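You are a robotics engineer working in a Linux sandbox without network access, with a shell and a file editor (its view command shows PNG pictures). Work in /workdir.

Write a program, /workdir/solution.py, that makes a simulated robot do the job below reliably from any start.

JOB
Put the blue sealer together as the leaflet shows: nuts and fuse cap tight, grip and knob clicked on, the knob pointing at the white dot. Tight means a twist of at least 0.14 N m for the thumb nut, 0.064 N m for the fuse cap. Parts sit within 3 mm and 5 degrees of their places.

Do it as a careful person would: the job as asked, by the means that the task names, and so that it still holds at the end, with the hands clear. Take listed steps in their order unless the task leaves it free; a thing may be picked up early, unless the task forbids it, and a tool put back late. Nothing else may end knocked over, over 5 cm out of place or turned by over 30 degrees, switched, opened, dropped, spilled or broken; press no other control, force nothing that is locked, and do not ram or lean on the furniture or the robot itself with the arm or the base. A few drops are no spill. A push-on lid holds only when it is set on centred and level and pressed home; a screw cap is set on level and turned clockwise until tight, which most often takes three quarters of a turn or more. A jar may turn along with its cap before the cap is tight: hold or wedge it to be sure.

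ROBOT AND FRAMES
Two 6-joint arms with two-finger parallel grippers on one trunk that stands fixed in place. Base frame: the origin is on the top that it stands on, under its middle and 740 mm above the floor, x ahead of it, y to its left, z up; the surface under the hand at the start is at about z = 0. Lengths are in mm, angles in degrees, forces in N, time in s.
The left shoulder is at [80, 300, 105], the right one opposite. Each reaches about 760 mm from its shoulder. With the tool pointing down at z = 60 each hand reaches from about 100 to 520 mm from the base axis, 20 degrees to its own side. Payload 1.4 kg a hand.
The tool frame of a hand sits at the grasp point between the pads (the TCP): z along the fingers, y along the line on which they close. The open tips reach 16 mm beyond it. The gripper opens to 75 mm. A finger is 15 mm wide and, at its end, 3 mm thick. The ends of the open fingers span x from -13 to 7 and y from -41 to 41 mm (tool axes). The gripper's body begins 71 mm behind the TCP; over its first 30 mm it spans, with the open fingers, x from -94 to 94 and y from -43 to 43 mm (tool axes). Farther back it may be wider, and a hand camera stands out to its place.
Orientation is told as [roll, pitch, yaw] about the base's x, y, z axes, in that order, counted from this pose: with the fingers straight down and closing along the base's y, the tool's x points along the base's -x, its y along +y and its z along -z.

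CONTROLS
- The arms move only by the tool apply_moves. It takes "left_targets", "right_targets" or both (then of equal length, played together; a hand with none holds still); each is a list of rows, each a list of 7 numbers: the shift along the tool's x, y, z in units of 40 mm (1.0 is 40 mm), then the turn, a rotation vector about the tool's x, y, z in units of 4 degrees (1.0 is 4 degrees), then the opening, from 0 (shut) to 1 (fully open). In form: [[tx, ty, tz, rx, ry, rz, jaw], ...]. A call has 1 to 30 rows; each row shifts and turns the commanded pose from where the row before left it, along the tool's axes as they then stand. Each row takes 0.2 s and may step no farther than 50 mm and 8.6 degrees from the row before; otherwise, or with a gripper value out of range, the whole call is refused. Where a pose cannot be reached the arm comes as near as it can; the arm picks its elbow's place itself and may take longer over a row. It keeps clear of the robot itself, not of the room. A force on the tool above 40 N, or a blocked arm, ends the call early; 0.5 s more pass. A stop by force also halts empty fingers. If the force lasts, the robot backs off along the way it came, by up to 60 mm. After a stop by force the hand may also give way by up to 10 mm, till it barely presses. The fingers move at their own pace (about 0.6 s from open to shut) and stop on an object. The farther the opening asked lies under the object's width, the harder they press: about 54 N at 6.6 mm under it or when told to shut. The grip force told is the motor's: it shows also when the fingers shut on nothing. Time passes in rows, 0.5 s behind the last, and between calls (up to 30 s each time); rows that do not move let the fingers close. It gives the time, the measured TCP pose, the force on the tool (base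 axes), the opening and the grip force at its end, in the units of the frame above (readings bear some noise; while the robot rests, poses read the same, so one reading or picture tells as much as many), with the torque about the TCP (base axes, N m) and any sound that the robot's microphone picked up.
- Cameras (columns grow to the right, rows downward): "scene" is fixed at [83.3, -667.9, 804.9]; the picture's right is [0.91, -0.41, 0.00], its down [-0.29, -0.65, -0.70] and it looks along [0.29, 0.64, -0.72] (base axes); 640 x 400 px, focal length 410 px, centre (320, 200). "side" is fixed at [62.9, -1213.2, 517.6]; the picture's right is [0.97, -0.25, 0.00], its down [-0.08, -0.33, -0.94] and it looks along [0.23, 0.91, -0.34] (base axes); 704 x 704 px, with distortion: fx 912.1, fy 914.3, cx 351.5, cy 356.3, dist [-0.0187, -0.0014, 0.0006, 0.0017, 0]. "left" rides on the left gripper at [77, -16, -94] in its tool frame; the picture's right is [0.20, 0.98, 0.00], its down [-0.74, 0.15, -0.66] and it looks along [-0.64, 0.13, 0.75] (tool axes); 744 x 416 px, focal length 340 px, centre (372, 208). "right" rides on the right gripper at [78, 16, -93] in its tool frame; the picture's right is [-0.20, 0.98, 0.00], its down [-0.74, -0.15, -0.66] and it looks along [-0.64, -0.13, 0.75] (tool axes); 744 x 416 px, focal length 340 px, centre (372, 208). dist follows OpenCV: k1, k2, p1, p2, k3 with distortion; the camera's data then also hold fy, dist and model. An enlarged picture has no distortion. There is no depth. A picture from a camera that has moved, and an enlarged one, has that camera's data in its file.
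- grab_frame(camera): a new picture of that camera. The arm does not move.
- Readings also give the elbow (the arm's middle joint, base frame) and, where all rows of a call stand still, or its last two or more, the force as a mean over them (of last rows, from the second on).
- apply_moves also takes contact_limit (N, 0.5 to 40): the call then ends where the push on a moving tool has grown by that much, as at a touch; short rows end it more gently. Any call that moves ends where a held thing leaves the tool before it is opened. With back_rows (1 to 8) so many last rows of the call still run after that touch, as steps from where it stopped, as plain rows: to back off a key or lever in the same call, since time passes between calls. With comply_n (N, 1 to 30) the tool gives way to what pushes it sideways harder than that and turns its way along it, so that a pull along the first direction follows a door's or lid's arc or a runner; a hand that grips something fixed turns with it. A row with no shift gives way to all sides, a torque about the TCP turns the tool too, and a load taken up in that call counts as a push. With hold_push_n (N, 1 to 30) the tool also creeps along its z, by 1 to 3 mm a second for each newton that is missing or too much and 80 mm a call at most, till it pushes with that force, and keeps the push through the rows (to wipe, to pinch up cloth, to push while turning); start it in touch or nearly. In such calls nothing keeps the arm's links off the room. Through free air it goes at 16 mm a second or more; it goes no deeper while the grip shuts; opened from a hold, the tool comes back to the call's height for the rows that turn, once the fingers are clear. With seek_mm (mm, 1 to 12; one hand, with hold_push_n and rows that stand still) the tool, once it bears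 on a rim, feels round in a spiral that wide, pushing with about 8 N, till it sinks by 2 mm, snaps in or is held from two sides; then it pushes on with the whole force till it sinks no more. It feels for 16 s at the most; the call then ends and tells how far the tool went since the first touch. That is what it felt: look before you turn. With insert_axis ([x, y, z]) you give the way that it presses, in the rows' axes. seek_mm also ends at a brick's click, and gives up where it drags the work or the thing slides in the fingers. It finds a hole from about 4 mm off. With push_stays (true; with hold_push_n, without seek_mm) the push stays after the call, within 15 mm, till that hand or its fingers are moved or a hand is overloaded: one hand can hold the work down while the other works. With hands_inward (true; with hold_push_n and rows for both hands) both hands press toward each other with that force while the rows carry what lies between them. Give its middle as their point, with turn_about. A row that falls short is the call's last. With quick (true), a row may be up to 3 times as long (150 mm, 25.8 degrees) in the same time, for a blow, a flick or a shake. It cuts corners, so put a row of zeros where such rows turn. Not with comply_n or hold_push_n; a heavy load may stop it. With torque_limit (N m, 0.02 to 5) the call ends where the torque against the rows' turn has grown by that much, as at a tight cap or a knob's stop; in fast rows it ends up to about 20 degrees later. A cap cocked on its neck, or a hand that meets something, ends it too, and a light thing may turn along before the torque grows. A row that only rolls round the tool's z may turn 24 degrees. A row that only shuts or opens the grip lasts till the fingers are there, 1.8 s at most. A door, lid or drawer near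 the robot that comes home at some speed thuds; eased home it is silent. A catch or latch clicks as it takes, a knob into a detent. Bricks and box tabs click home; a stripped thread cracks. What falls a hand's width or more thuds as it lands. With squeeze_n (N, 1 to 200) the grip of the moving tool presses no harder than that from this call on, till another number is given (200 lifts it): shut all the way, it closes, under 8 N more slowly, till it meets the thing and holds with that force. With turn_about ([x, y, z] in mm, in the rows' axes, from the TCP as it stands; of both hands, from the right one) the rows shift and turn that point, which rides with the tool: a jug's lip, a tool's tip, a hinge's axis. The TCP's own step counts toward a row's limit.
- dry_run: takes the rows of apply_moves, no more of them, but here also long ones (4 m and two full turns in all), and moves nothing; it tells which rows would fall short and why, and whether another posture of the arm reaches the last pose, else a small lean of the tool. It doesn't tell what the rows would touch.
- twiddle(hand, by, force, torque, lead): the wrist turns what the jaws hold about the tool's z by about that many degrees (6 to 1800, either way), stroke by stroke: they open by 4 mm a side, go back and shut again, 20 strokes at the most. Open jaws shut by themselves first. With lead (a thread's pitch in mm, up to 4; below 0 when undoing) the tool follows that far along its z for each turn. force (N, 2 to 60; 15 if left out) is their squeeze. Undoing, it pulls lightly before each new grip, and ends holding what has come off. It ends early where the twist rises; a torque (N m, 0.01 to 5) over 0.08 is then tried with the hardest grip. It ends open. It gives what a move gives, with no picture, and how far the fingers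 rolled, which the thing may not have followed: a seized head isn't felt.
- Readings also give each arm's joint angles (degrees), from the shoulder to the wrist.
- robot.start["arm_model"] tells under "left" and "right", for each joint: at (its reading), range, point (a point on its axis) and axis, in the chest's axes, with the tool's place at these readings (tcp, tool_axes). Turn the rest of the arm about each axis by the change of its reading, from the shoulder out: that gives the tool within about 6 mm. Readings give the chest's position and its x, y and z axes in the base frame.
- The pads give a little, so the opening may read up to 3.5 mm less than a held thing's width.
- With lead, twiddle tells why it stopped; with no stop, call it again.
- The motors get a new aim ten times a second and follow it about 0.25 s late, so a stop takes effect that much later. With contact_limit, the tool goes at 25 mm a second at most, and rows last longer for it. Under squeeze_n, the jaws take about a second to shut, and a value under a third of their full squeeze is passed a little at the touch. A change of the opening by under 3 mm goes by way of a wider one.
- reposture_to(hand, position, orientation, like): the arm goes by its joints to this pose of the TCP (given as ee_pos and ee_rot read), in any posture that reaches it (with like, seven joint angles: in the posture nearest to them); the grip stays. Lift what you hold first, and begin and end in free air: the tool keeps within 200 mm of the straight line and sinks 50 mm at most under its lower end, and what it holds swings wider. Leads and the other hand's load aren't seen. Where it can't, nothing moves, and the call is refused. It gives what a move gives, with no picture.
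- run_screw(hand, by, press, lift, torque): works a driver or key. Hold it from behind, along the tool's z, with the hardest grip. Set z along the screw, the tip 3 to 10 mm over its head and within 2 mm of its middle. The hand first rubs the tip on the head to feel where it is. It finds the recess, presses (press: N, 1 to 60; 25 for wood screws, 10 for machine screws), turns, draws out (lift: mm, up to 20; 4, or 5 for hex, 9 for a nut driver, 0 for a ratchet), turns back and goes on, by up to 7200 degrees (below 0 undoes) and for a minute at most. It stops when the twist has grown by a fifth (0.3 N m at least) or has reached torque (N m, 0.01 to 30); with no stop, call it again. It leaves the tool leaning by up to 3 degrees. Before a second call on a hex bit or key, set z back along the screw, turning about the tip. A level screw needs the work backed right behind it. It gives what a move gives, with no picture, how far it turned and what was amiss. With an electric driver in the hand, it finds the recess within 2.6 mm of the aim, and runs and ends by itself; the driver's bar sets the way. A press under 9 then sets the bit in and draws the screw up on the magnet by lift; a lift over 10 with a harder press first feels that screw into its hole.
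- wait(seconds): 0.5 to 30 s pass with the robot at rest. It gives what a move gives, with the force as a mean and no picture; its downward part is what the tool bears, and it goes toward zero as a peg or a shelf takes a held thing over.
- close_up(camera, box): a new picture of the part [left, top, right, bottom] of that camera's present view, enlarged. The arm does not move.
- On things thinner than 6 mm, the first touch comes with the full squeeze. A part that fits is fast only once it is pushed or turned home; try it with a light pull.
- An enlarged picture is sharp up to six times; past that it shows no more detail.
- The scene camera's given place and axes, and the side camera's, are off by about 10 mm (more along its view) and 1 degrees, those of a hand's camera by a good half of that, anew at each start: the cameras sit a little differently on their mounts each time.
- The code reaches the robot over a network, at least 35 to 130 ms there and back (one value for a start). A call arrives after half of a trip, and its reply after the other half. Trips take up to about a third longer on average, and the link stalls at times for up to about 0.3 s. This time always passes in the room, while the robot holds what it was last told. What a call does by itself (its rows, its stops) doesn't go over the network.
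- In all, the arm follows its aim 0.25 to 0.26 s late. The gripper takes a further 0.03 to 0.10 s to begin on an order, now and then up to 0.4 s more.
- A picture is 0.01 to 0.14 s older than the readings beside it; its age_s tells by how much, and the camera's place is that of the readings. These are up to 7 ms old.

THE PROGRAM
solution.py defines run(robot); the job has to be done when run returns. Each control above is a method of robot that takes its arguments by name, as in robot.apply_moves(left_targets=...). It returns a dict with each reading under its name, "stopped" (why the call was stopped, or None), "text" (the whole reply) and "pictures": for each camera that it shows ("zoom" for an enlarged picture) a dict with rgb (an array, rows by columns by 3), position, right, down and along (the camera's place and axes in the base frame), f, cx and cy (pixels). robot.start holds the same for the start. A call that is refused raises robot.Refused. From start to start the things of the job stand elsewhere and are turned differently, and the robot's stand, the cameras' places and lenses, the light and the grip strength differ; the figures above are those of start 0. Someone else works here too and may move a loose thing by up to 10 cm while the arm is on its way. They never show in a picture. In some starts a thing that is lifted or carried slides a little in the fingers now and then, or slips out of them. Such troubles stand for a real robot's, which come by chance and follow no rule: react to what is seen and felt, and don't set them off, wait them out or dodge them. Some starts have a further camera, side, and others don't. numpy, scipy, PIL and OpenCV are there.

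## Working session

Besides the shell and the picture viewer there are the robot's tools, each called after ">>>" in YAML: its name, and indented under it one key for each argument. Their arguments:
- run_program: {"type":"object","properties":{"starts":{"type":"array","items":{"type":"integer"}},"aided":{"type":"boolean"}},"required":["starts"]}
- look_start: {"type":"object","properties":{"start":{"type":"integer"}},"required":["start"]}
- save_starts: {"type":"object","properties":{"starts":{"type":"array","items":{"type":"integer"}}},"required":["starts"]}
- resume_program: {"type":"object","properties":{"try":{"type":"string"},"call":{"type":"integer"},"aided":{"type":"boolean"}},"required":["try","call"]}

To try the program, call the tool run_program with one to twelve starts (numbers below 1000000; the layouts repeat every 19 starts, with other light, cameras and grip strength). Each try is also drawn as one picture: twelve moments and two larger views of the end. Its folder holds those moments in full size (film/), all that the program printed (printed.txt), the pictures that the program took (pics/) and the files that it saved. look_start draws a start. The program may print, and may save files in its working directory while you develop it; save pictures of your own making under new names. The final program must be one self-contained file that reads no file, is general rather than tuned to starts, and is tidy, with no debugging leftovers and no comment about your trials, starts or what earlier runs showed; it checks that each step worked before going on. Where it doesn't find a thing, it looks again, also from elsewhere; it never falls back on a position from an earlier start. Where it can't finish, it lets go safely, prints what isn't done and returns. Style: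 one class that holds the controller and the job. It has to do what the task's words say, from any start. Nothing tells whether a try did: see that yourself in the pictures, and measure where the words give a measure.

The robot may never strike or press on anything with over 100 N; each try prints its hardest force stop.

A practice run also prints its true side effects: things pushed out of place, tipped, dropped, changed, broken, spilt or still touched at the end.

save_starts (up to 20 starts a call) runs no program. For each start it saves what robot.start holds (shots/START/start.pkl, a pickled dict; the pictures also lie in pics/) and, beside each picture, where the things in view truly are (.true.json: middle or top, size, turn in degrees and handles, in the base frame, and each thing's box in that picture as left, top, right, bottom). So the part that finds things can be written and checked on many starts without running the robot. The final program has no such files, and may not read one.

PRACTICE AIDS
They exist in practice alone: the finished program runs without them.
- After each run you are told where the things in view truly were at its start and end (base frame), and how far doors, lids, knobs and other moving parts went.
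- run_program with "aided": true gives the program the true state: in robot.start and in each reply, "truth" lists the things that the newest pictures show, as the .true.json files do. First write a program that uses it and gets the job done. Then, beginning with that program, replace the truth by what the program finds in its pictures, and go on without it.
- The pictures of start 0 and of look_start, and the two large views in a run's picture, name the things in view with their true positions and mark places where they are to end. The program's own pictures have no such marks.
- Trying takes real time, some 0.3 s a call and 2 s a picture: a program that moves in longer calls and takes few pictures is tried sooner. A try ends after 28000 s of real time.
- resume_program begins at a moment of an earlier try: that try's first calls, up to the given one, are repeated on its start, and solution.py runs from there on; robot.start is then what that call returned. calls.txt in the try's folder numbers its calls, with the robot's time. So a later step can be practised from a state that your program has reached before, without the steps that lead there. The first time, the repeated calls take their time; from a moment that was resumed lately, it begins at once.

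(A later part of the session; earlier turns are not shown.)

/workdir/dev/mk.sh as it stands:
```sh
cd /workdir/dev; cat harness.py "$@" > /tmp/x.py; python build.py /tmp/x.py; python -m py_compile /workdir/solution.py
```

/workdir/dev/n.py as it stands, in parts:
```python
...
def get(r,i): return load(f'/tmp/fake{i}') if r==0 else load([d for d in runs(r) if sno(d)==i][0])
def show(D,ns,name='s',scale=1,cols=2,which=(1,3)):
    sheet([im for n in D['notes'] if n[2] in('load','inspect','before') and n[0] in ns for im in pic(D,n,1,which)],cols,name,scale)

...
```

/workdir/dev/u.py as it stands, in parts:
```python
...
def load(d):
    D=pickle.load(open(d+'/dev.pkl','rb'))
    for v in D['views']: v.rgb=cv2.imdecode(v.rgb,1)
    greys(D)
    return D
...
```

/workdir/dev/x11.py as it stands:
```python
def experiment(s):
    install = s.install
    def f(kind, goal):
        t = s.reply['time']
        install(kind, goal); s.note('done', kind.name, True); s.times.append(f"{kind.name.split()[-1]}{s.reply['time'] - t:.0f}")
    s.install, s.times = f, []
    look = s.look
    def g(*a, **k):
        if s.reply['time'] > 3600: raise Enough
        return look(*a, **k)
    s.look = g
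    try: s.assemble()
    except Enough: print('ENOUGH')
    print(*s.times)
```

```bash
cd /workdir; cat src/c_models.py
```

```text
# ---------------------------------------------------------------- models

def hand_bodies(opening):
    """The fingers and the gripper's body in the tool's frame."""
    tip = [(3.8, 0, 16.3), (-4.7, 0, 16.3), (5.55, 2.75, 15), (-4.7, 2.75, 15)]
    knee = [(8.4, 0.1, -11.9), (5.9, 7.35, -11.9), (-27.3, 0.1, -11.9), (-27.3, 6.35, -11.9)]
    root = [(6.95, 3.25, -50.9), (6.95, 22.6, -50.9), (-62.7, 3.25, -50.9), (-62.7, 12, -50.9)]
    slide = [(x, y, z) for x, wide in ((9, 24), (-95, 12)) for y in (1.5, wide) for z in (-53, -72)]
    bodies = [box((-95, 24), (-46, 46), (-90, -67))]
    for side in (1, -1):
        for corners, tint in ((tip + knee, "black"), (knee + root, "black"), (slide, None)):
            bodies.append(solid(np.add(corners, (0, opening / 2, 0)) * (1, side, 1), tint))
    return bodies


def base_bodies():
    """The sealer's base. Origin: on its top, midway between the terminals; x to the hinge, y to the back."""
    bodies = [box((-125, 165), (-40, 39.9), (-47.5, 0), "blue", 4.3), box((-85, 85.9), (-88, -30), (-47.5, 0), "blue", 4.3),
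              box((-73, 73), (-9.6, 9.6), (0, 4)), rod((-58, -62, 0), 7.95, 0, 16, "unblue", 0.3),
              disc((-58, -62, 16), 3.75), rod((55, -62, 0), 2.95, 0, 11.5, "any", 1),
              disc((55, -82, 0), 2.5, "white"), disc((5, -72, 0.3), 4, "red")]
    for side in (-1, 1):
        cheek = [(145 + 12 * np.cos(a), y * side, 27.7 + 12 * np.sin(a)) for a in np.linspace(0, np.pi, 19) for y in (15, 23)]
        bodies += [rod((92 * side, 0, 0), 7.9, 0, 8, "white", 0.4), rod((92 * side, 0, 0), 2.4, 8, 24.4, "brass", 0.7),
                   rod((0, 25.5 * side, 0), 2.4, 0, 18.6, "any", 0.7),
                   rod((52 * side, 25.5, 0), 2.4, 0, 6.2, "any", 1), rod((52 * side, -25.5, 0), 2.4, 0, 6.2, "any", 1),
                   box((145 + 12 * side, 145 + 15.5 * side), (-15, 15), (0, 27)),
                   solid(cheek + [(x, y * side, 0) for x in (133, 157) for y in (15, 23)], "any", creases=True),
                   disc((145, 15 * side, 27.7), 3.5, axis=Y), disc((145, 23 * side, 27.7), 3.5, axis=Y)]
    return bodies


BASE, BASE_HEIGHT = base_bodies(), 50
BASE_TOP = grid([-125, -60, 20, 90, 160], [-85, -40, 0, 40], [0])
LINK_BODIES = {1: [box((-38, 38), (-38, 38), (-20, 300))], 2: [box((-35, 280), (-38, 38), (-35, 98))],
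               3: [box((-35, 105), (-38, 38), (-110, 0))], 6: [box((-98, 0), (-50, 50), (-205, -67)), box((0, 104), (-42, 42), (-135, -78))]}
STAND = [box((-55, 55), (-55, 55), (0, 900))] + [box((15, 108), (y - 48, y + 48), (0, 145)) for y in (-300, 300)]

LEAFLET = [box((0, 1), (-210, 210), (6, 307), "white"), box((2, 160), (-150, 150), (0, 305))]
LEANING = turn(Y, 30)
NEXT_PLACE = [box((0, 200), (-500, 0), (0, 320))]
BOARD = [box((-100, 100), (-55, 55), (0, 8), "tan", 0.7), rod((-60, -30, 0), 8.7, 8, 20, "any", 0.4, creases=True),
         box((39.5, 60), (-23, 8), (8, 20), "any", creases=True), box((46, 54), (-45.5, -34), (8, 13.4), "any")] + [
    box((x - 4.8, x + 4.8), (20.5, 50), (8, 19.1), "any", creases=True) for x in (-55.3, 55.3)]
AHEAD, UP, TIP = np.array([1.0, 0, 0]), np.array([0, 0, 1.0]), 16.3
TRUSTED = 0.3
PINCH = shift(z=TIP - 4)
UPSIDE_DOWN, ON_SIDE, TOPPLED = turn(X, 180), turn(X, 90), turn(Y, 90)


def along(z, *xs):
    return [(x, 0, z) for x in sorted({*xs, *np.negative(xs)})]


def extent(bodies, pose=SAME):
    """The lowest and the highest corner of the box round a model."""
    corners = np.vstack([apply(pose, body.corners) + way * body.soft for body in bodies for way in (-1, 1)])
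    return corners.min(0), corners.max(0)


def grasps_of(bodies, period, long, width, depth, pinches, lying=SAME):
    """The tool's poses for pinching a part across a `width` at one of the `pinches`, from above as it is `lying`, with
    the fingertips `depth` beyond. Also: those poses once the pads have squared the part up, and how awkward they are."""
    low, high = extent(bodies, lying)
    yaws = [0] if period < 360 and lying is SAME else [0, 180] if long or lying is TOPPLED else np.arange(0, 360, 15 if period else 360)
    at, yaw, skew, tilt, lean = grid(range(len(pinches)), yaws, spaced(15 * long, 15), np.arange(-50, 60 - 20 * long, 10), spaced(20, 10)).T
    points = apply(lying, pinches)[at.astype(int)]
    tips, sideways = points[:, Z] - low[Z] - depth * np.cos(np.radians(tilt)), abs(np.sin(np.radians(lean)))
    lowest = (points[:, Z] - low[Z] - depth).clip(1.2, 3.3)
    rise = (np.maximum(lowest, 1.2 + (width / 2 + 5.5) * sideways) + 4.7 * abs(np.sin(np.radians(tilt))) - tips).clip(0)
    overlap = (high - low)[Z] - tips - rise - width / 2 * sideways
    keep = overlap > 1
    at = inverse(lying) @ shift(*(points + np.outer(rise, UP)).T)
    poses, squared = (at @ turn(Z, yaw + k * skew) @ turn(Y, tilt) @ turn(X, k * lean) @ DOWN @ shift(z=depth - TIP) for k in (1, 0))
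    rough = (lean != 0) | (skew != 0) | (lying is not SAME)
    awkward = abs(points[:, X]) * long / 60 + abs(lean) / 8 + abs(skew) / 10 + (4 - overlap).clip(0) + 6 * (depth < 0)
    return [x[keep] for x in (poses, squared, np.full(len(keep), width), rough, awkward)]


def kind_of(name, bodies, period, holds, entry, drop=0.0, rests=None, way=UP, play=2.2, squeeze=200, twist=0.0, clicks=False, pushes=0):
    """A kind of part. It stands on its origin and looks the same after a turn by `period`. It is taken by one of
    its `holds` (see grasps_of), the first of which serves to fit it, and may lie as they or its `rests` say.
    It comes to its place against `way`, can first touch `entry` short of it, is let go `drop` short of it
    and is taken to be there when it is seen less than `play` from it and has clicked or had its `pushes`."""
    low, high = extent(bodies)
    radius, long = (high - low)[1:].max() / 2, bool(high[X] - low[X] > 50)
    inset = np.eye(3)[X if long else Z] * ((high - low) / 2 - radius).clip(0)
    grasps, squared, widths, rough, awkward = map(np.concatenate, zip(*(grasps_of(bodies, period, long, *hold) for hold in holds)))
    rests = [shift(z=-extent(bodies, rest)[0][Z]) @ rest for rest in rests or [SAME] + [hold[3] for hold in holds[1:]]]
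    return SimpleNamespace(
        name=name, bodies=bodies, period=period, width=holds[0][0], entry=entry, drop=drop, rests=rests, way=way, play=play,
        squeeze=squeeze, twist=twist, clicks=clicks, pushes=pushes, long=long, low=low, high=high, middle=(low + high) / 2,
        ends=grid([low[X], high[X]] if long else [0], [0], [0]), turns=turn(Z, np.arange(0, 360, max(period, 15))),
        balls=beads((low + high) / 2 - inset, (low + high) / 2 + inset, radius, int((high - low)[X if long else Z] / radius)),
        grasps=grasps, squared=squared, widths=widths, rough=rough, awkward=awkward)


def round_holds(width, z, depth):
    return [(width, depth, [(0, 0, z)], lying) for lying in (SAME, UPSIDE_DOWN, TOPPLED)]


def lever_bodies():
    lug = [(132 + 11 * np.cos(a), y, 11 - 11 * np.sin(a)) for a in np.linspace(0, np.pi, 19) for y in (-14, 14)]
    return [box((-143, 140.5), (-14, 14), (21, 36), "blue", 3), box((-78, 52), (-6, 6), (3.5, 21), "any", weight=0.5),
            box((-78, 52), (-6, 6), (0, 3.5), "red"), solid([*lug, *grid((121, 143), (-14, 14), [22])], "any", creases=True),
            rod((-121.5, 0, 0), 3.8, 36, 46, "unblue", 1, weight=4), *(disc((132, y, 11), 3.5, axis=Y, weight=3) for y in (-14, 14))]


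STATIONS = (0, 15, 30, 45, 57)
BAR = kind_of("insulating bar", [box((-70, 70), (-7, 7), (0, 14), "red", 0.7)], 180, [(14, 4, along(10, *STATIONS))], 4)
ELEMENT = kind_of(
    "heating element", [box((-84, 84), (-2, 2), (6.6, 7.3), "any", weight=0.3)] + [
        body for x in (-92, 92) for body in (rod((x, 0, 0), 7.9, 0, 8, "red", 0.4), disc((x, 0, 8), 3.2), disc((x, 0, 0), 3.2))], 180,
    [(4, 5, along(7, 0, 18, 36)), (15.8, 3, along(4, 92), UPSIDE_DOWN), (8, 4, along(4, 92), ON_SIDE)], 16.4, drop=7, play=4)
NUT = kind_of(
    "thumb nut", [lathe((0, 0, 0), [(10.4, 8.3), (11, 8.9), (11, 16.4), (10, 18)], "brass"), rod((0, 0, 0), 6.1, 0, 8.3, "brass"),
                  disc((0, 0, 18), 2.8), disc((0, 0, 18), 10, weight=0.5), disc((0, 0, 0), 2.8), disc((0, 0, 0), 6)], 0,
    round_holds(21.4, 13, 4), 9.6, drop=4.6, twist=0.14)
COVER = kind_of(
    "strip cover", [box((-68, 68), (-12.3, 12.3), (0, 17), "tan", 0.1, creases=True), box((-68, 68), (-20.5, 20.5), (0, 1), "tan")], 180,
    [(24.6, 5, along(10, *STATIONS)), (41, 5, along(1, *STATIONS), UPSIDE_DOWN), (17, 6, np.add(along(8.5, *STATIONS), (0, 9, 0)), ON_SIDE)],
    18.6, rests=[SAME, UPSIDE_DOWN, turn(X, 117)], play=1.8)
STRIP = kind_of(
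    "clamp strip", [box((-65, 65), (-10, 10), (0, 8), "grey", 0.3, creases=True)] + [
        disc((x, 0, z), 2.9, weight=3) for x in (-52, 0, 52) for z in (0, 8)], 180,
    [(20, 3, along(6.5, *STATIONS)), (8, 5, along(4, *STATIONS), ON_SIDE)], 17.6, drop=13.6)
FUSE = kind_of("fuse", [rod((0, 0, 0), 2.9, 0.1, 31.9, "grey"), *(disc((0, 0, z), 2.95, weight=2.5) for z in (0, 5.9, 26.1, 32))], 0,
               [(6, 4, [(0, 0, 24)]), (6, 3, [(0, 0, 6)], TOPPLED)], 16, play=5, squeeze=12)
KNOB = kind_of(
    "timer knob", [lathe((0, 0, 0), [(12.9, 2), (12.75, 16), (12.4, 16.5)], "grey", weight=0.4), disc((0, 0, 16.5), 12.6),
                   rod((0, 0, 0), 14.15, 0, 1.9, "any", weight=0.4), disc((0, 0, 0), 3),
                   box((-1.15, 1.15), (-12, -0.1), (16.5, 16.9), "red", weight=3)], 360,
    round_holds(26, 10.5, 4.5), 11.5, drop=2, clicks=True, pushes=4)
CAP = kind_of("fuse cap", [lathe((0, 0, 0), [(9.6, 0.2), (9.7, 18.5), (9.1, 21.6)], "black"), disc((0, 0, 21.6), 9, weight=0.5),
                           disc((0, 0, 0.2), 4.2, weight=0.5)], 0, round_holds(19.4, 14, 5), 17, drop=2.5, twist=0.064)
LEVER = kind_of("pressure arm", lever_bodies(), 360, [(28, 6, along(29, 0, 20, 40, 60)), (28, 6, along(26, 0, 20, 40, 60), UPSIDE_DOWN)] + [
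    (36, 8, along(18, 0, 20, 40), turn(X, roll)) for roll in (90, -90)], 22, rests=[SAME, turn(Y, 2.2) @ UPSIDE_DOWN, ON_SIDE, turn(X, -90)])
PIN = kind_of(
    "hinge pin", [lathe((0, 0, 0), [(8.4, -15), (8.9, -14.5), (8.9, -0.5), (8.4, 0)], "black", axis=X),
                  lathe((0, 0, 0), [(3, 0), (3, 47), (1.5, 49)], "any", axis=X, weight=0.7)], 360,
    [(17.8, 5, [(-8.5, 0, 0)]), (15, -3.6, [(-7.5, 0, 0)], turn(Z, 90)), (17.8, 5, [(-7.5, 0, 0)], turn(Y, -90))], 49, drop=1,
    rests=[turn(Y, 7), turn(Y, -90)], way=np.array([0, -1.0, 0]), play=4, pushes=1)
PIN.turns = turn(X, spaced(45, 15))
GRIP = kind_of("palm grip", [lathe((0, 0, 0), [(19.2, 13.4), (19.6, 15), (19.6, 20.7), (16.9, 23.5), (8, 25.2), (1, 26)], "black"),
                             rod((0, 0, 0), 15.4, 0, 13.4, "black"), disc((0, 0, 0), 4, weight=0.5)], 0,
               round_holds(39.2, 17, 8), 10, drop=2, play=3, clicks=True, pushes=4)
PEG, HINGE = shift(-121.5, 0, 36), shift(145, -23, 27.7) @ turn(Z, 90)

# The leaflet's steps: each part with its place on the base.
STEPS = [(BAR, SAME), (ELEMENT, shift(z=8)), (NUT, shift(92, 0, 16)), (NUT, shift(-92, 0, 16)), (COVER, SAME),
         (STRIP, shift(0, 25.5, 1)), (STRIP, shift(0, -25.5, 1)), (NUT, shift(0, 25.5, 9)), (NUT, shift(0, -25.5, 9)),
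         (FUSE, shift(-58, -62)), (KNOB, shift(55, -62)), (CAP, shift(-58, -62, 15.2)), (LEVER, shift(13, 0, 16.9)),
         (PIN, HINGE), (GRIP, shift(13, 0, 16.9) @ PEG)]


def pointed(view, pose):
    """The knob's pose, turned so that its pointer lies where a picture shows red."""
    poses = pose @ turn(Z, np.arange(0, 360, 4))
    colours = sample(view.rgb, project(view, apply(poses, grid([0], np.arange(-9, -3), [16.8]))))
    pose = poses[cv2.GaussianBlur((np.log(colours + 8) @ TINTS["red"]).mean(1), (1, 5), 0).argmax()]
    pointer, score = fit([view], KNOB.bodies[-1:], pose, (1.5, 1.5, 0.1, 0.1, 0.1, 12), 5)
    return pose @ turn(Z, yaw_of(inverse(pose) @ pointer) * (score > 0.4))


def jostled(views, kind, pose, blur, shifts, turns):
    """The best of the poses that come from shifting a part and turning it about its middle, and its score."""
    pivot = shift(*apply(pose, kind.middle)[0])
    motions = nudge(np.c_[np.repeat(shifts, len(turns), 0), np.tile(turns, (len(shifts), 1))])
    return search(views, kind.bodies, pose, step_between(pose, pivot @ motions @ inverse(pivot) @ pose), max(blur, 1))


def centred(kind, pose, middle):
    return shift(*middle - apply(pose, kind.middle)[0]) @ pose


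def identify(views, kind, guess):
    """How a part lies that may have come to rest in any way, from a picture from above and one from aside.
    Gives its pose and how well they show it."""
    middle, eye = apply(guess, kind.middle)[0], place_of(views[0].camera)
    pixel, found = views[0].focal / length(eye - middle), []
    for rest in kind.rests:
        yaws = yaw_of(guess) + np.array([0, 180]) if kind.long else np.arange(0, 360, 360 if abs(rest[Z, Z]) > 0.9 else 15)
        shifts = grid(spaced(14, 2), spaced(14, 2), spaced(20, 20)) @ np.array([(1, 0, 0), (0, 1, 0), unit(eye - middle)])
        coarse = [jostled(views[:1], kind, centred(kind, turn(Z, yaw) @ rest, middle), 1.2 * pixel, shifts, np.outer(spaced(6 * kind.long, 1.5), UP))
                  for yaw in yaws]
        for pose, _ in sorted(coarse, key=lambda result: -result[1])[:2]:
            sight, across = unit(eye - apply(pose, kind.middle)[0]), unit(np.cross(UP, pose[:3, X if kind.long else Z] + 1e-3))
            pose = jostled(views, kind, pose, 1.5 * pixel, np.outer(spaced(40, 2), sight), np.outer(spaced(36 * kind.long, 2), across))[0]
            for size in (2, 1):
                pose = jostled(views, kind, pose, 0.7 * size * pixel, grid(*[spaced(size, size)] * 3), np.zeros((1, 3)))[0]
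                pose = fit(views, kind.bodies, pose, (4, 4, 4, 8, 8, 8), max(4, size * pixel))[0]
            pose = pointed(views[0], pose) if kind is KNOB and pose[Z, Z] > 0.9 else pose
            fits = [fit([view], kind.bodies, pose, (1.5, 1.5, 1.5, 1, 1, 1), max(4, pixel))[0] for view in views]
            found.append((fits[0], np.mean([likeness(view, kind.bodies, seen) for view, seen in zip(views, fits)])))
    pose, score = max(found, key=lambda result: result[1])
    return settled(kind, pose, eye), score


def settled(kind, pose, eye):
    """The pose, moved along the line of sight and laid flat if that is nearly how it would rest on the table."""
    middle, rest = apply(pose, kind.middle)[0], max(kind.rests, key=lambda rest: rest[Z, :3] @ pose[Z, :3])
    if not kind.long and abs(pose[Z, Z]) < 0.7:
        pose, rest = pose @ turn(Z, np.degrees(np.arctan2(-pose[Z, Y], -pose[Z, X]))), kind.rests[-1]
    flat = turn(Z, yaw_of(pose @ inverse(rest))) @ rest
    height = apply(flat, kind.middle)[0, Z]
    if abs(middle[Z] - height) > 8 or length(step_between(flat, pose)[3 + kind.long:]) > (5 if kind.long else 25):
        return pose
    return centred(kind, flat, middle + (eye - middle) * (height - middle[Z]) / (eye - middle)[Z])


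def sight_part(views, kind, guess, start, slack, axes, loyalty=0.0):
    """Fits a part to pairs of whole and enlarged pictures, near a guess and near another start. The second fit
    wins only if it is better by `loyalty` for each millimetre that it lies from the first."""
    fits = [fit(views if kind.long else views[1::2], kind.bodies, guess, slack, 4, pose, axes) for pose in (guess, start)]
    near, far = (np.mean([agreement(view, kind.bodies, pose, 1.2) for view in views[1::2]]) for pose, _ in fits)
    jump = length(apply(fits[0][0], kind.balls[:, :3]) - apply(fits[1][0], kind.balls[:, :3])).max()
    pose, score = fits[int(far > near + 0.01 + loyalty * min(jump, 6))]
    return pointed(views[1], pose) if kind is KNOB and pose[Z, Z] > 0.9 else pose, score


def sight_moved(views, kind, guess, trials, slack):
    """Fits a part that may have been moved from a guess by some trial motions, which are tried in turns."""
    pose, views = guess, [coarsened(view, guess) for view in views]
    for motions in trials:
        pose = search(views[1::2], kind.bodies, pose, step_between(pose, motions @ pose), 1.8)[0]
    return sight_part(views, kind, guess, pose, slack, guess)


def trust_in(views, kind, pose):
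    """How well the pictures from the holding hand and from the other bear out a part's pose, also along its length."""
    own, other = (search([view], kind.bodies, pose, np.zeros((1, 6)), 1.2, 28)[1] for view in views[1::2])
    ends = search(views[1::2], kind.bodies, pose, np.zeros((1, 6)), 1.5, 25, AHEAD)[1] if kind.long else 1
    return min(other, (own + other) / 2, ends + 0.12)


def sight_held(views, kind, tool, guess):
    """The pose of a part between the pads and the trust in it. It is sought near a guess, across the hand's own
    line of sight and then along it, and farther afield if that finds nothing to trust."""
    pinch, compact = tool @ PINCH, kind is PIN or not kind.long

    def moved(pose, some, steps, blur=1.5):
        pivot = pinch if kind.long else shift(*apply(pose, kind.middle)[0] - place_of(tool)) @ tool
        return search(some, kind.bodies, pose, step_between(pose, pivot @ nudge(steps) @ inverse(pivot) @ pose), blur)[0]

    def fitted(prior, start):
        slack, axes = ((3, 1.2, 2, 0.05, 4, 1.5), prior) if kind.long else ((3, 1, 2, 0.3, 3, 0.3), tool)
        pose = sight_part(views, kind, prior, start, slack, axes, 0.012 * compact)[0]
        return pose, trust_in(views, kind, pose)

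    pose, eye = guess, place_of(inverse(tool) @ views[0].camera)
    sight = unit((apply(inverse(tool) @ guess, kind.middle)[0] * compact - eye) * (1, 0, 1))
    for some, deep, across in ((views[1:2], spaced(10, 5), spaced(9, 0.75)), (views[1::2], spaced(12, 0.75), spaced(1.5, 0.75))):
        steps = grid(deep, spaced(0.7, 0.7), across, [0], spaced(15, 1.5), [0])
        steps[:, :3] = steps[:, :3] @ np.array([sight, (0, 1, 0), np.cross(sight, (0, 1, 0))])
        pose = moved(pose, some, steps)
    near = fitted(guess, pose)
    if near[1] > TRUSTED + 0.15:
        return near
    if compact:
        steps = grid(spaced(14, 1), [0], spaced(14, 1), [0], spaced(12, 4), [0])
        starts = [moved(pinch @ turn(Y, tilt) @ inverse(pinch) @ guess, views[1::2], steps) for tilt in spaced(90, 30)]
    else:
        steps = np.outer(spaced(10.5, 0.75), np.eye(6)[X])
        starts = [search(views[1::2], kind.bodies, near[0] @ shift(x), steps, 1.5, 25, AHEAD)[0] for x in spaced(40, 20)]
    far = max((fitted(start, start) for start in starts), key=lambda result: result[1])
    return far if far[1] > max(near[1] + 0.2, 0.6 if compact else 0.4) else near


def between_pads(in_hand, grasp):
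    """How a part can sit between flat pads: as a grasp says, but for a shift along them and a turn about their axis."""
    x, _, z, _, tilt, _ = step_between(PINCH, in_hand @ grasp @ PINCH)
    return PINCH @ shift(x, 0, z) @ turn(Y, tilt) @ inverse(grasp @ PINCH)
```

```bash
cd /workdir/dev; export OMP_NUM_THREADS=1; cat n.py; python - <<'E'
import pickle,numpy as np
from lib import *
np.set_printoptions(precision=1,suppress=True,linewidth=200)
D=pickle.load(open('/tmp/fake4/dev.pkl','rb'))
N=D['notes']
def pr(n):
    print(n[0],n[2],*[ (np.round(x,2) if isinstance(x,float) else x) for x in n[3:] if not(isinstance(x,np.ndarray) and x.ndim==2)])
i=[k for k,n in enumerate(N) if n[2]=='done']
for n in N[i[3]:i[4]]:
    if n[2] in('load','misses','setback','plan'): pr(n)
print()
for n in N[i[13]:]:
    if n[2] in('load','misses','setback','plan','inspect','press'): pr(n)
E
```

```text
from u import *
np.set_printoptions(precision=1)
def notes(D,a=0,b=1e9,skip=()):
    arr=[]
    for n in D['notes']:
        if not a<=n[0]<=b or n[2] in skip or n[2] in KINDS: continue
        if n[2]=='arrive':
            if n[3]==0: arr.append('|')
            arr.append(f'{n[4]:.1f}');continue
        if arr: print('   arr',' '.join(arr));arr=[]
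        if n[2]=='misses': print('    miss',np.round(n[3:5],1),n[5]);continue
        if n[2]=='table' and n[3] is None: continue
        print(n[0],round(n[1]),*[(round(float(x),2) if isinstance(x,float) else [round(float(y),2) for y in x] if isinstance(x,list) else x) for x in n[2:] if not(isinstance(x,np.ndarray) and x.ndim>1 or isinstance(x,list) and isinstance(x[0],int) or x is None)])
KINDS={k.name:k for k,_ in STEPS}
def pic(D,n,scale=1,which=(1,3)):
    V={v.n:v for v in D['views']};poses=[x for x in n[4:] if isinstance(x,np.ndarray) and x.ndim==2]
    if n[2]=='before': return [overlay(V[n[6]],[(KINDS[n[3]].bodies,poses[0])],scale)]
    return [overlay(V[k],[(BASE,poses[1]),(KINDS[n[3]].bodies,poses[0])],scale) for j,k in enumerate(n[6]) if j in which]
def span(D,name,k=0):
    ends=[0]+[n[0] for n in D['notes'] if n[2]=='done'];names=[n[3] for n in D['notes'] if n[2]=='done']
    i=[j for j,x in enumerate(names) if name in x][k];return ends[i]+1,ends[i+1]
def get(r,i): return load(f'/tmp/fake{i}') if r==0 else load([d for d in runs(r) if sno(d)==i][0])
def show(D,ns,name='s',scale=1,cols=2,which=(1,3)):
    sheet([im for n in D['notes'] if n[2] in('load','inspect','before') and n[0] in ns for im in pic(D,n,1,which)],cols,name,scale)

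def calls(D,a,b,off=0):
    for i,(name,k,r) in enumerate(D['log'],1+off):
        if a<=i<=b and name=='apply_moves':
            h='left' if 'left_targets' in k else 'right'
            print(i,h[0],len(k[h+'_targets']),r['time'],r[h+'_ee_pos'],r[h+'_ee_rot'],r[h+'_wrist_force'],r[h+'_grip_width'],r[h+'_grasp_force'],r.get('heard') or '',(r['stopped'] or '')[:70],[x for x in r if 'reach' in x] or '')
if __name__=='__main__':
    D=get(int(sys.argv[1]),int(sys.argv[2]));A=sys.argv[3:]
    a,b=(0,1e9) if not A else map(int,A[:2]) if A[0].isdigit() else span(D,A[0],int((A+[0])[1]));notes(D,a,b,('base',))
216 plan strip cover left 1.9 True False 0.98 False
230 load strip cover 0.77 [-0.2 -0.   0.1 -0.   0.1 -0. ] [227, 228, 229, 230] [np.float64(0.9433625640061797), np.float64(0.7735665265251609)]
230 misses 45.26 5.53 [ 2.1  4.1 44.4  1.5  0.8  0.9]
235 load strip cover 0.27 [-0.  -0.3 -1.7  0.1 -0.5  0.1] [232, 233, 234, 235] [np.float64(0.8707169798231617), np.float64(0.2669320413483059)]
240 load strip cover 0.66 [ 0.8 -0.6 -4.3 -0.1  0.3 -0.3] [237, 238, 239, 240] [np.float64(0.5370779332426405), np.float64(0.7894642362263212)]
240 misses 25.38 1.06 [-0.  -0.7 25.1 -0.6  0.3  0.3]
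245 load strip cover 0.28 [-0.  -0.5  0.8 -0.1  0.2 -0.3] [242, 243, 244, 245] [np.float64(0.6791910617909533), np.float64(0.28037202541644757)]
250 load strip cover 0.28 [-0.2 -0.3  2.2  0.1  0.1 -0.1] [247, 248, 249, 250] [np.float64(0.8361601525164665), np.float64(0.2799513545257366)]
255 load strip cover 0.22 [-0.6 -0.3  2.3  0.1 -0.2 -0. ] [252, 253, 254, 255] [np.float64(0.8528699567241054), np.float64(0.22410162393148844)]
255 setback Setback('the strip cover does not sit in the fingers as it should')
266 plan strip cover left 2.17 True False 0.98 False
284 load strip cover 0.62 [ 0.7 -0.2 -3.1 -0.1  0.4 -0.5] [281, 282, 283, 284] [np.float64(0.6801375131758433), np.float64(0.7653461456298828)]
284 misses 44.38 2.13 [-0.6 -1.3 43.9  0.7  0.4  0.6]
289 load strip cover 0.22 [ 0.1  0.6  7.1 -0.1  1.8 -0.4] [286, 287, 288, 289] [np.float64(0.8251269870334201), np.float64(0.2205477592445189)]
294 load strip cover 0.29 [ 1.2 -0.5 -1.   0.1 -0.8  0.1] [291, 292, 293, 294] [np.float64(0.7511697055241249), np.float64(0.2930913371894196)]
294 misses 22.72 0.94 [ 0.9  0.  22.4 -0.1  0.3 -0.1]
299 load strip cover 0.36 [ 0.1 -0.5 -0.8 -0.  -0.1 -0.2] [296, 297, 298, 299] [np.float64(0.6240574670216393), np.float64(0.7199734614445613)]
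299 misses 14.58 1.51 [-1.5 -0.1 14.1 -0.2 -0.4 -0.2]
304 load strip cover 0.65 [-0.1 -0.5  0.2  0.1 -0.3  0.1] [301, 302, 303, 304] [np.float64(0.6811192354416464), np.float64(0.8817420746700697)]
304 misses 4.8 1.1 [ 1.   0.1  4.4 -0.1 -0.4 -0.2]
309 load strip cover 0.55 [ 0.4 -0.4  0.4 -0.1  0.7 -0.5] [306, 307, 308, 309] [np.float64(0.3458295654464554), np.float64(0.77968016593687)]
309 misses -0.69 1.83 [-0.9  0.6 -1.3  0.1  0.5  0.9]
314 load strip cover 0.51 [ 0.  -0.4 -0.6 -0.1 -0.1 -0.5] [311, 312, 313, 314] [np.float64(0.3435014396585444), np.float64(0.6680189501337644)]
314 misses -0.03 1.09 [ 0.8 -0.4 -0.1 -0.  -0.  -0.3]

849 inspect pressure arm 0.65 [ 0.2  0.2  1.2  0.7 -0.7 -0. ] [846, 847, 848, 849] [np.float64(0.27389047985734727), np.float64(0.21249081889731722)]
852 plan palm grip right 2.87 False False 1.0 False
872 plan palm grip left 0.88 True False 0.98 False
890 load palm grip 0.21 [ 0.2 -0.  -0.3  0.  -0.7 -0. ] [887, 888, 889, 890] [np.float64(0.8997145153227306), np.float64(0.20871578563343396)]
895 load palm grip 0.24 [-0.1  0.   0.1  0.   0.2 -0. ] [892, 893, 894, 895] [np.float64(0.9076089626405297), np.float64(0.23983263969421387)]
900 load palm grip 0.95 [ 0.1  0.   0.1  0.1 -0.8 -0. ] [897, 898, 899, 900] [np.float64(0.9013984231387868), np.float64(0.9912817148061899)]
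900 misses 31.48 1.91 [-0.1 -1.9 31.5  0.2 -0.8  0.1]
905 load palm grip 0.96 [-0.8  0.2  1.   0.  -0.  -0. ] [902, 903, 904, 905] [np.float64(0.9317111503787157), np.float64(0.9855127930641174)]
905 misses 13.91 0.62 [ 0.5  0.3 13.9 -0.1 -0.  -0. ]
908 misses 4.36 0.34 [ 0.3  0.2  4.4 -0.1  0.2 -0. ]
910 press 5 [0 0 0] [ 0.8 -0.1  5.3  0.   0.1  0. ] None
911 press 10 [0 0 0] [ 1.6 -0.1  9.9 -0.  -0.  -0. ] None
931 inspect palm grip 0.67 [-0.1 -0.5 -0.8 -0.3  0.2  1.5] [928, 929, 930, 931] [np.float64(0.9794991811116537), np.float64(-0.19137807794519374)]
931 setback Setback('the palm grip does not sit right')
938 inspect pressure arm 0.46 [-1.   1.6 -0.7  1.4 -0.4 -0. ] [935, 936, 937, 938] [np.float64(0.1310193524491074), np.float64(0.12815201962453257)]
946 inspect palm grip 0.82 [ 1.5 -0.7  0.7  0.4 -0.2  0. ] [943, 944, 945, 946] [np.float64(0.9751814328707181), np.float64(0.288368727031507)]
962 inspect palm grip 0.65 [-0.2 -0.3 -1.   0.3 -0.9 -0.1] [959, 960, 961, 962] [np.float64(0.9835963393702651), np.float64(0.1765565432035006)]
962 setback Setback('the palm grip does not sit right')
969 inspect pressure arm 0.39 [-0.4 -0.4  0.6  1.3  0.2  0.3] [966, 967, 968, 969] [np.float64(0.08813137624347436), np.float64(0.06942434030102652)]
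977 inspect palm grip 0.85 [ 0.5  1.5 -2.1  0.3 -0.4 -0.1] [974, 975, 976, 977] [np.float64(0.9641245887393043), np.float64(0.4693799430941358)]
993 inspect palm grip 0.97 [ 0.2 -0.4 -1.2  0.8 -0.2  1.5] [990, 991, 992, 993] [np.float64(0.9664581472223456), np.float64(0.9817278062975084)]
993 setback Setback('the palm grip does not sit right')
```

```bash
cd /workdir/dev; export OMP_NUM_THREADS=1; python - <<'E'
from n import *
D=get(0,4)
show(D,[235,255,890,931],scale=0.75,cols=2)
E
```

```text
(no output)
```

View /workdir/pics/s.png

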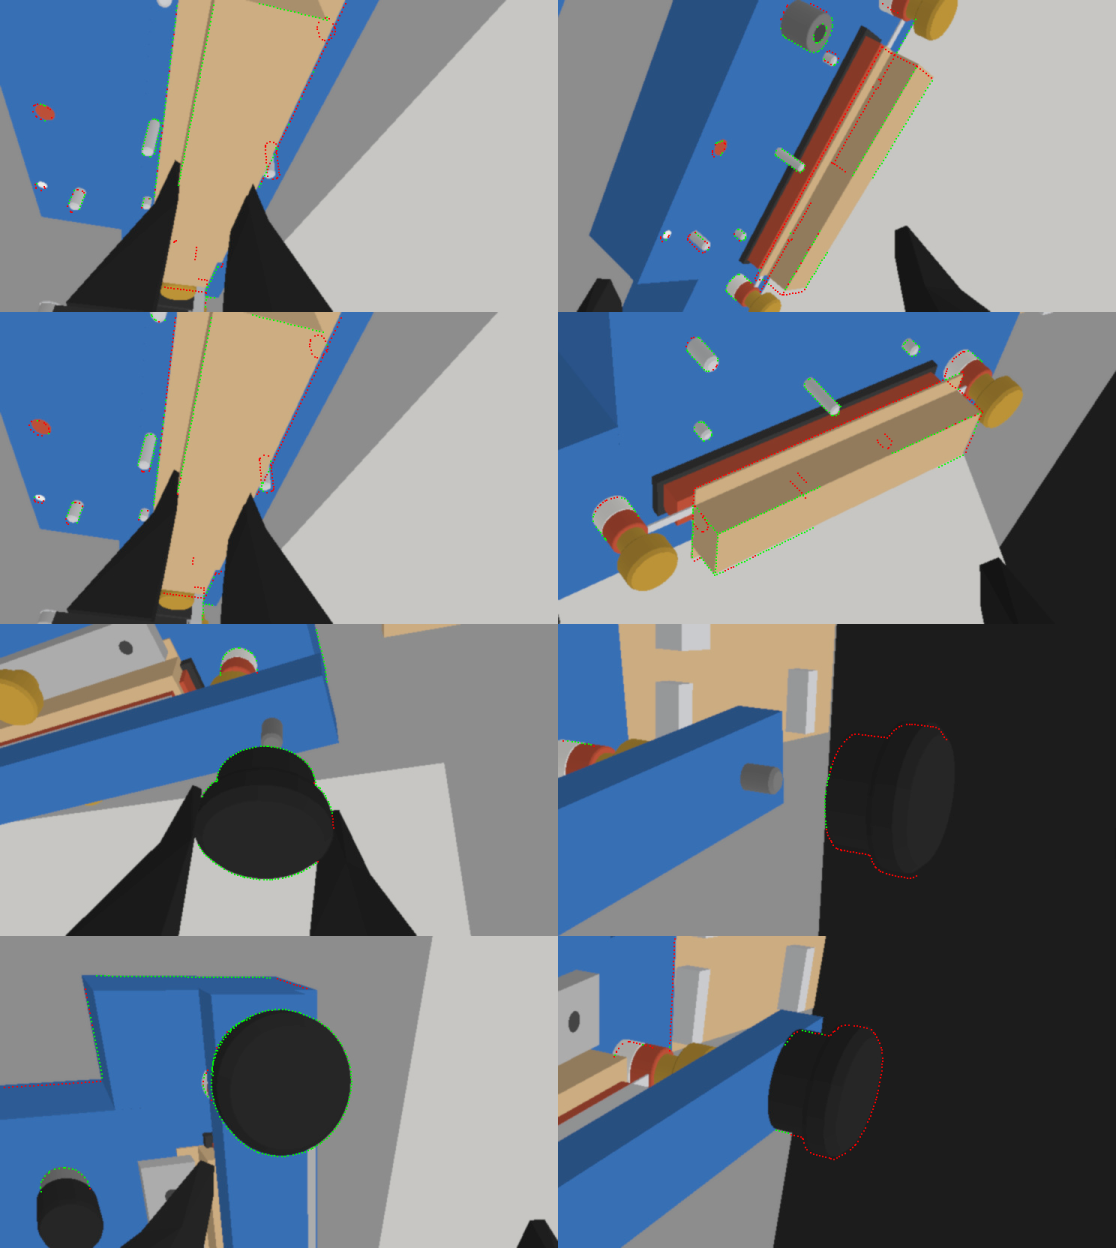

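```bash
cd /workdir/dev; rm -rf src_024; cp -r ../src src_024; sh mk.sh drops.py x11.py
```

```text
(no output)
```

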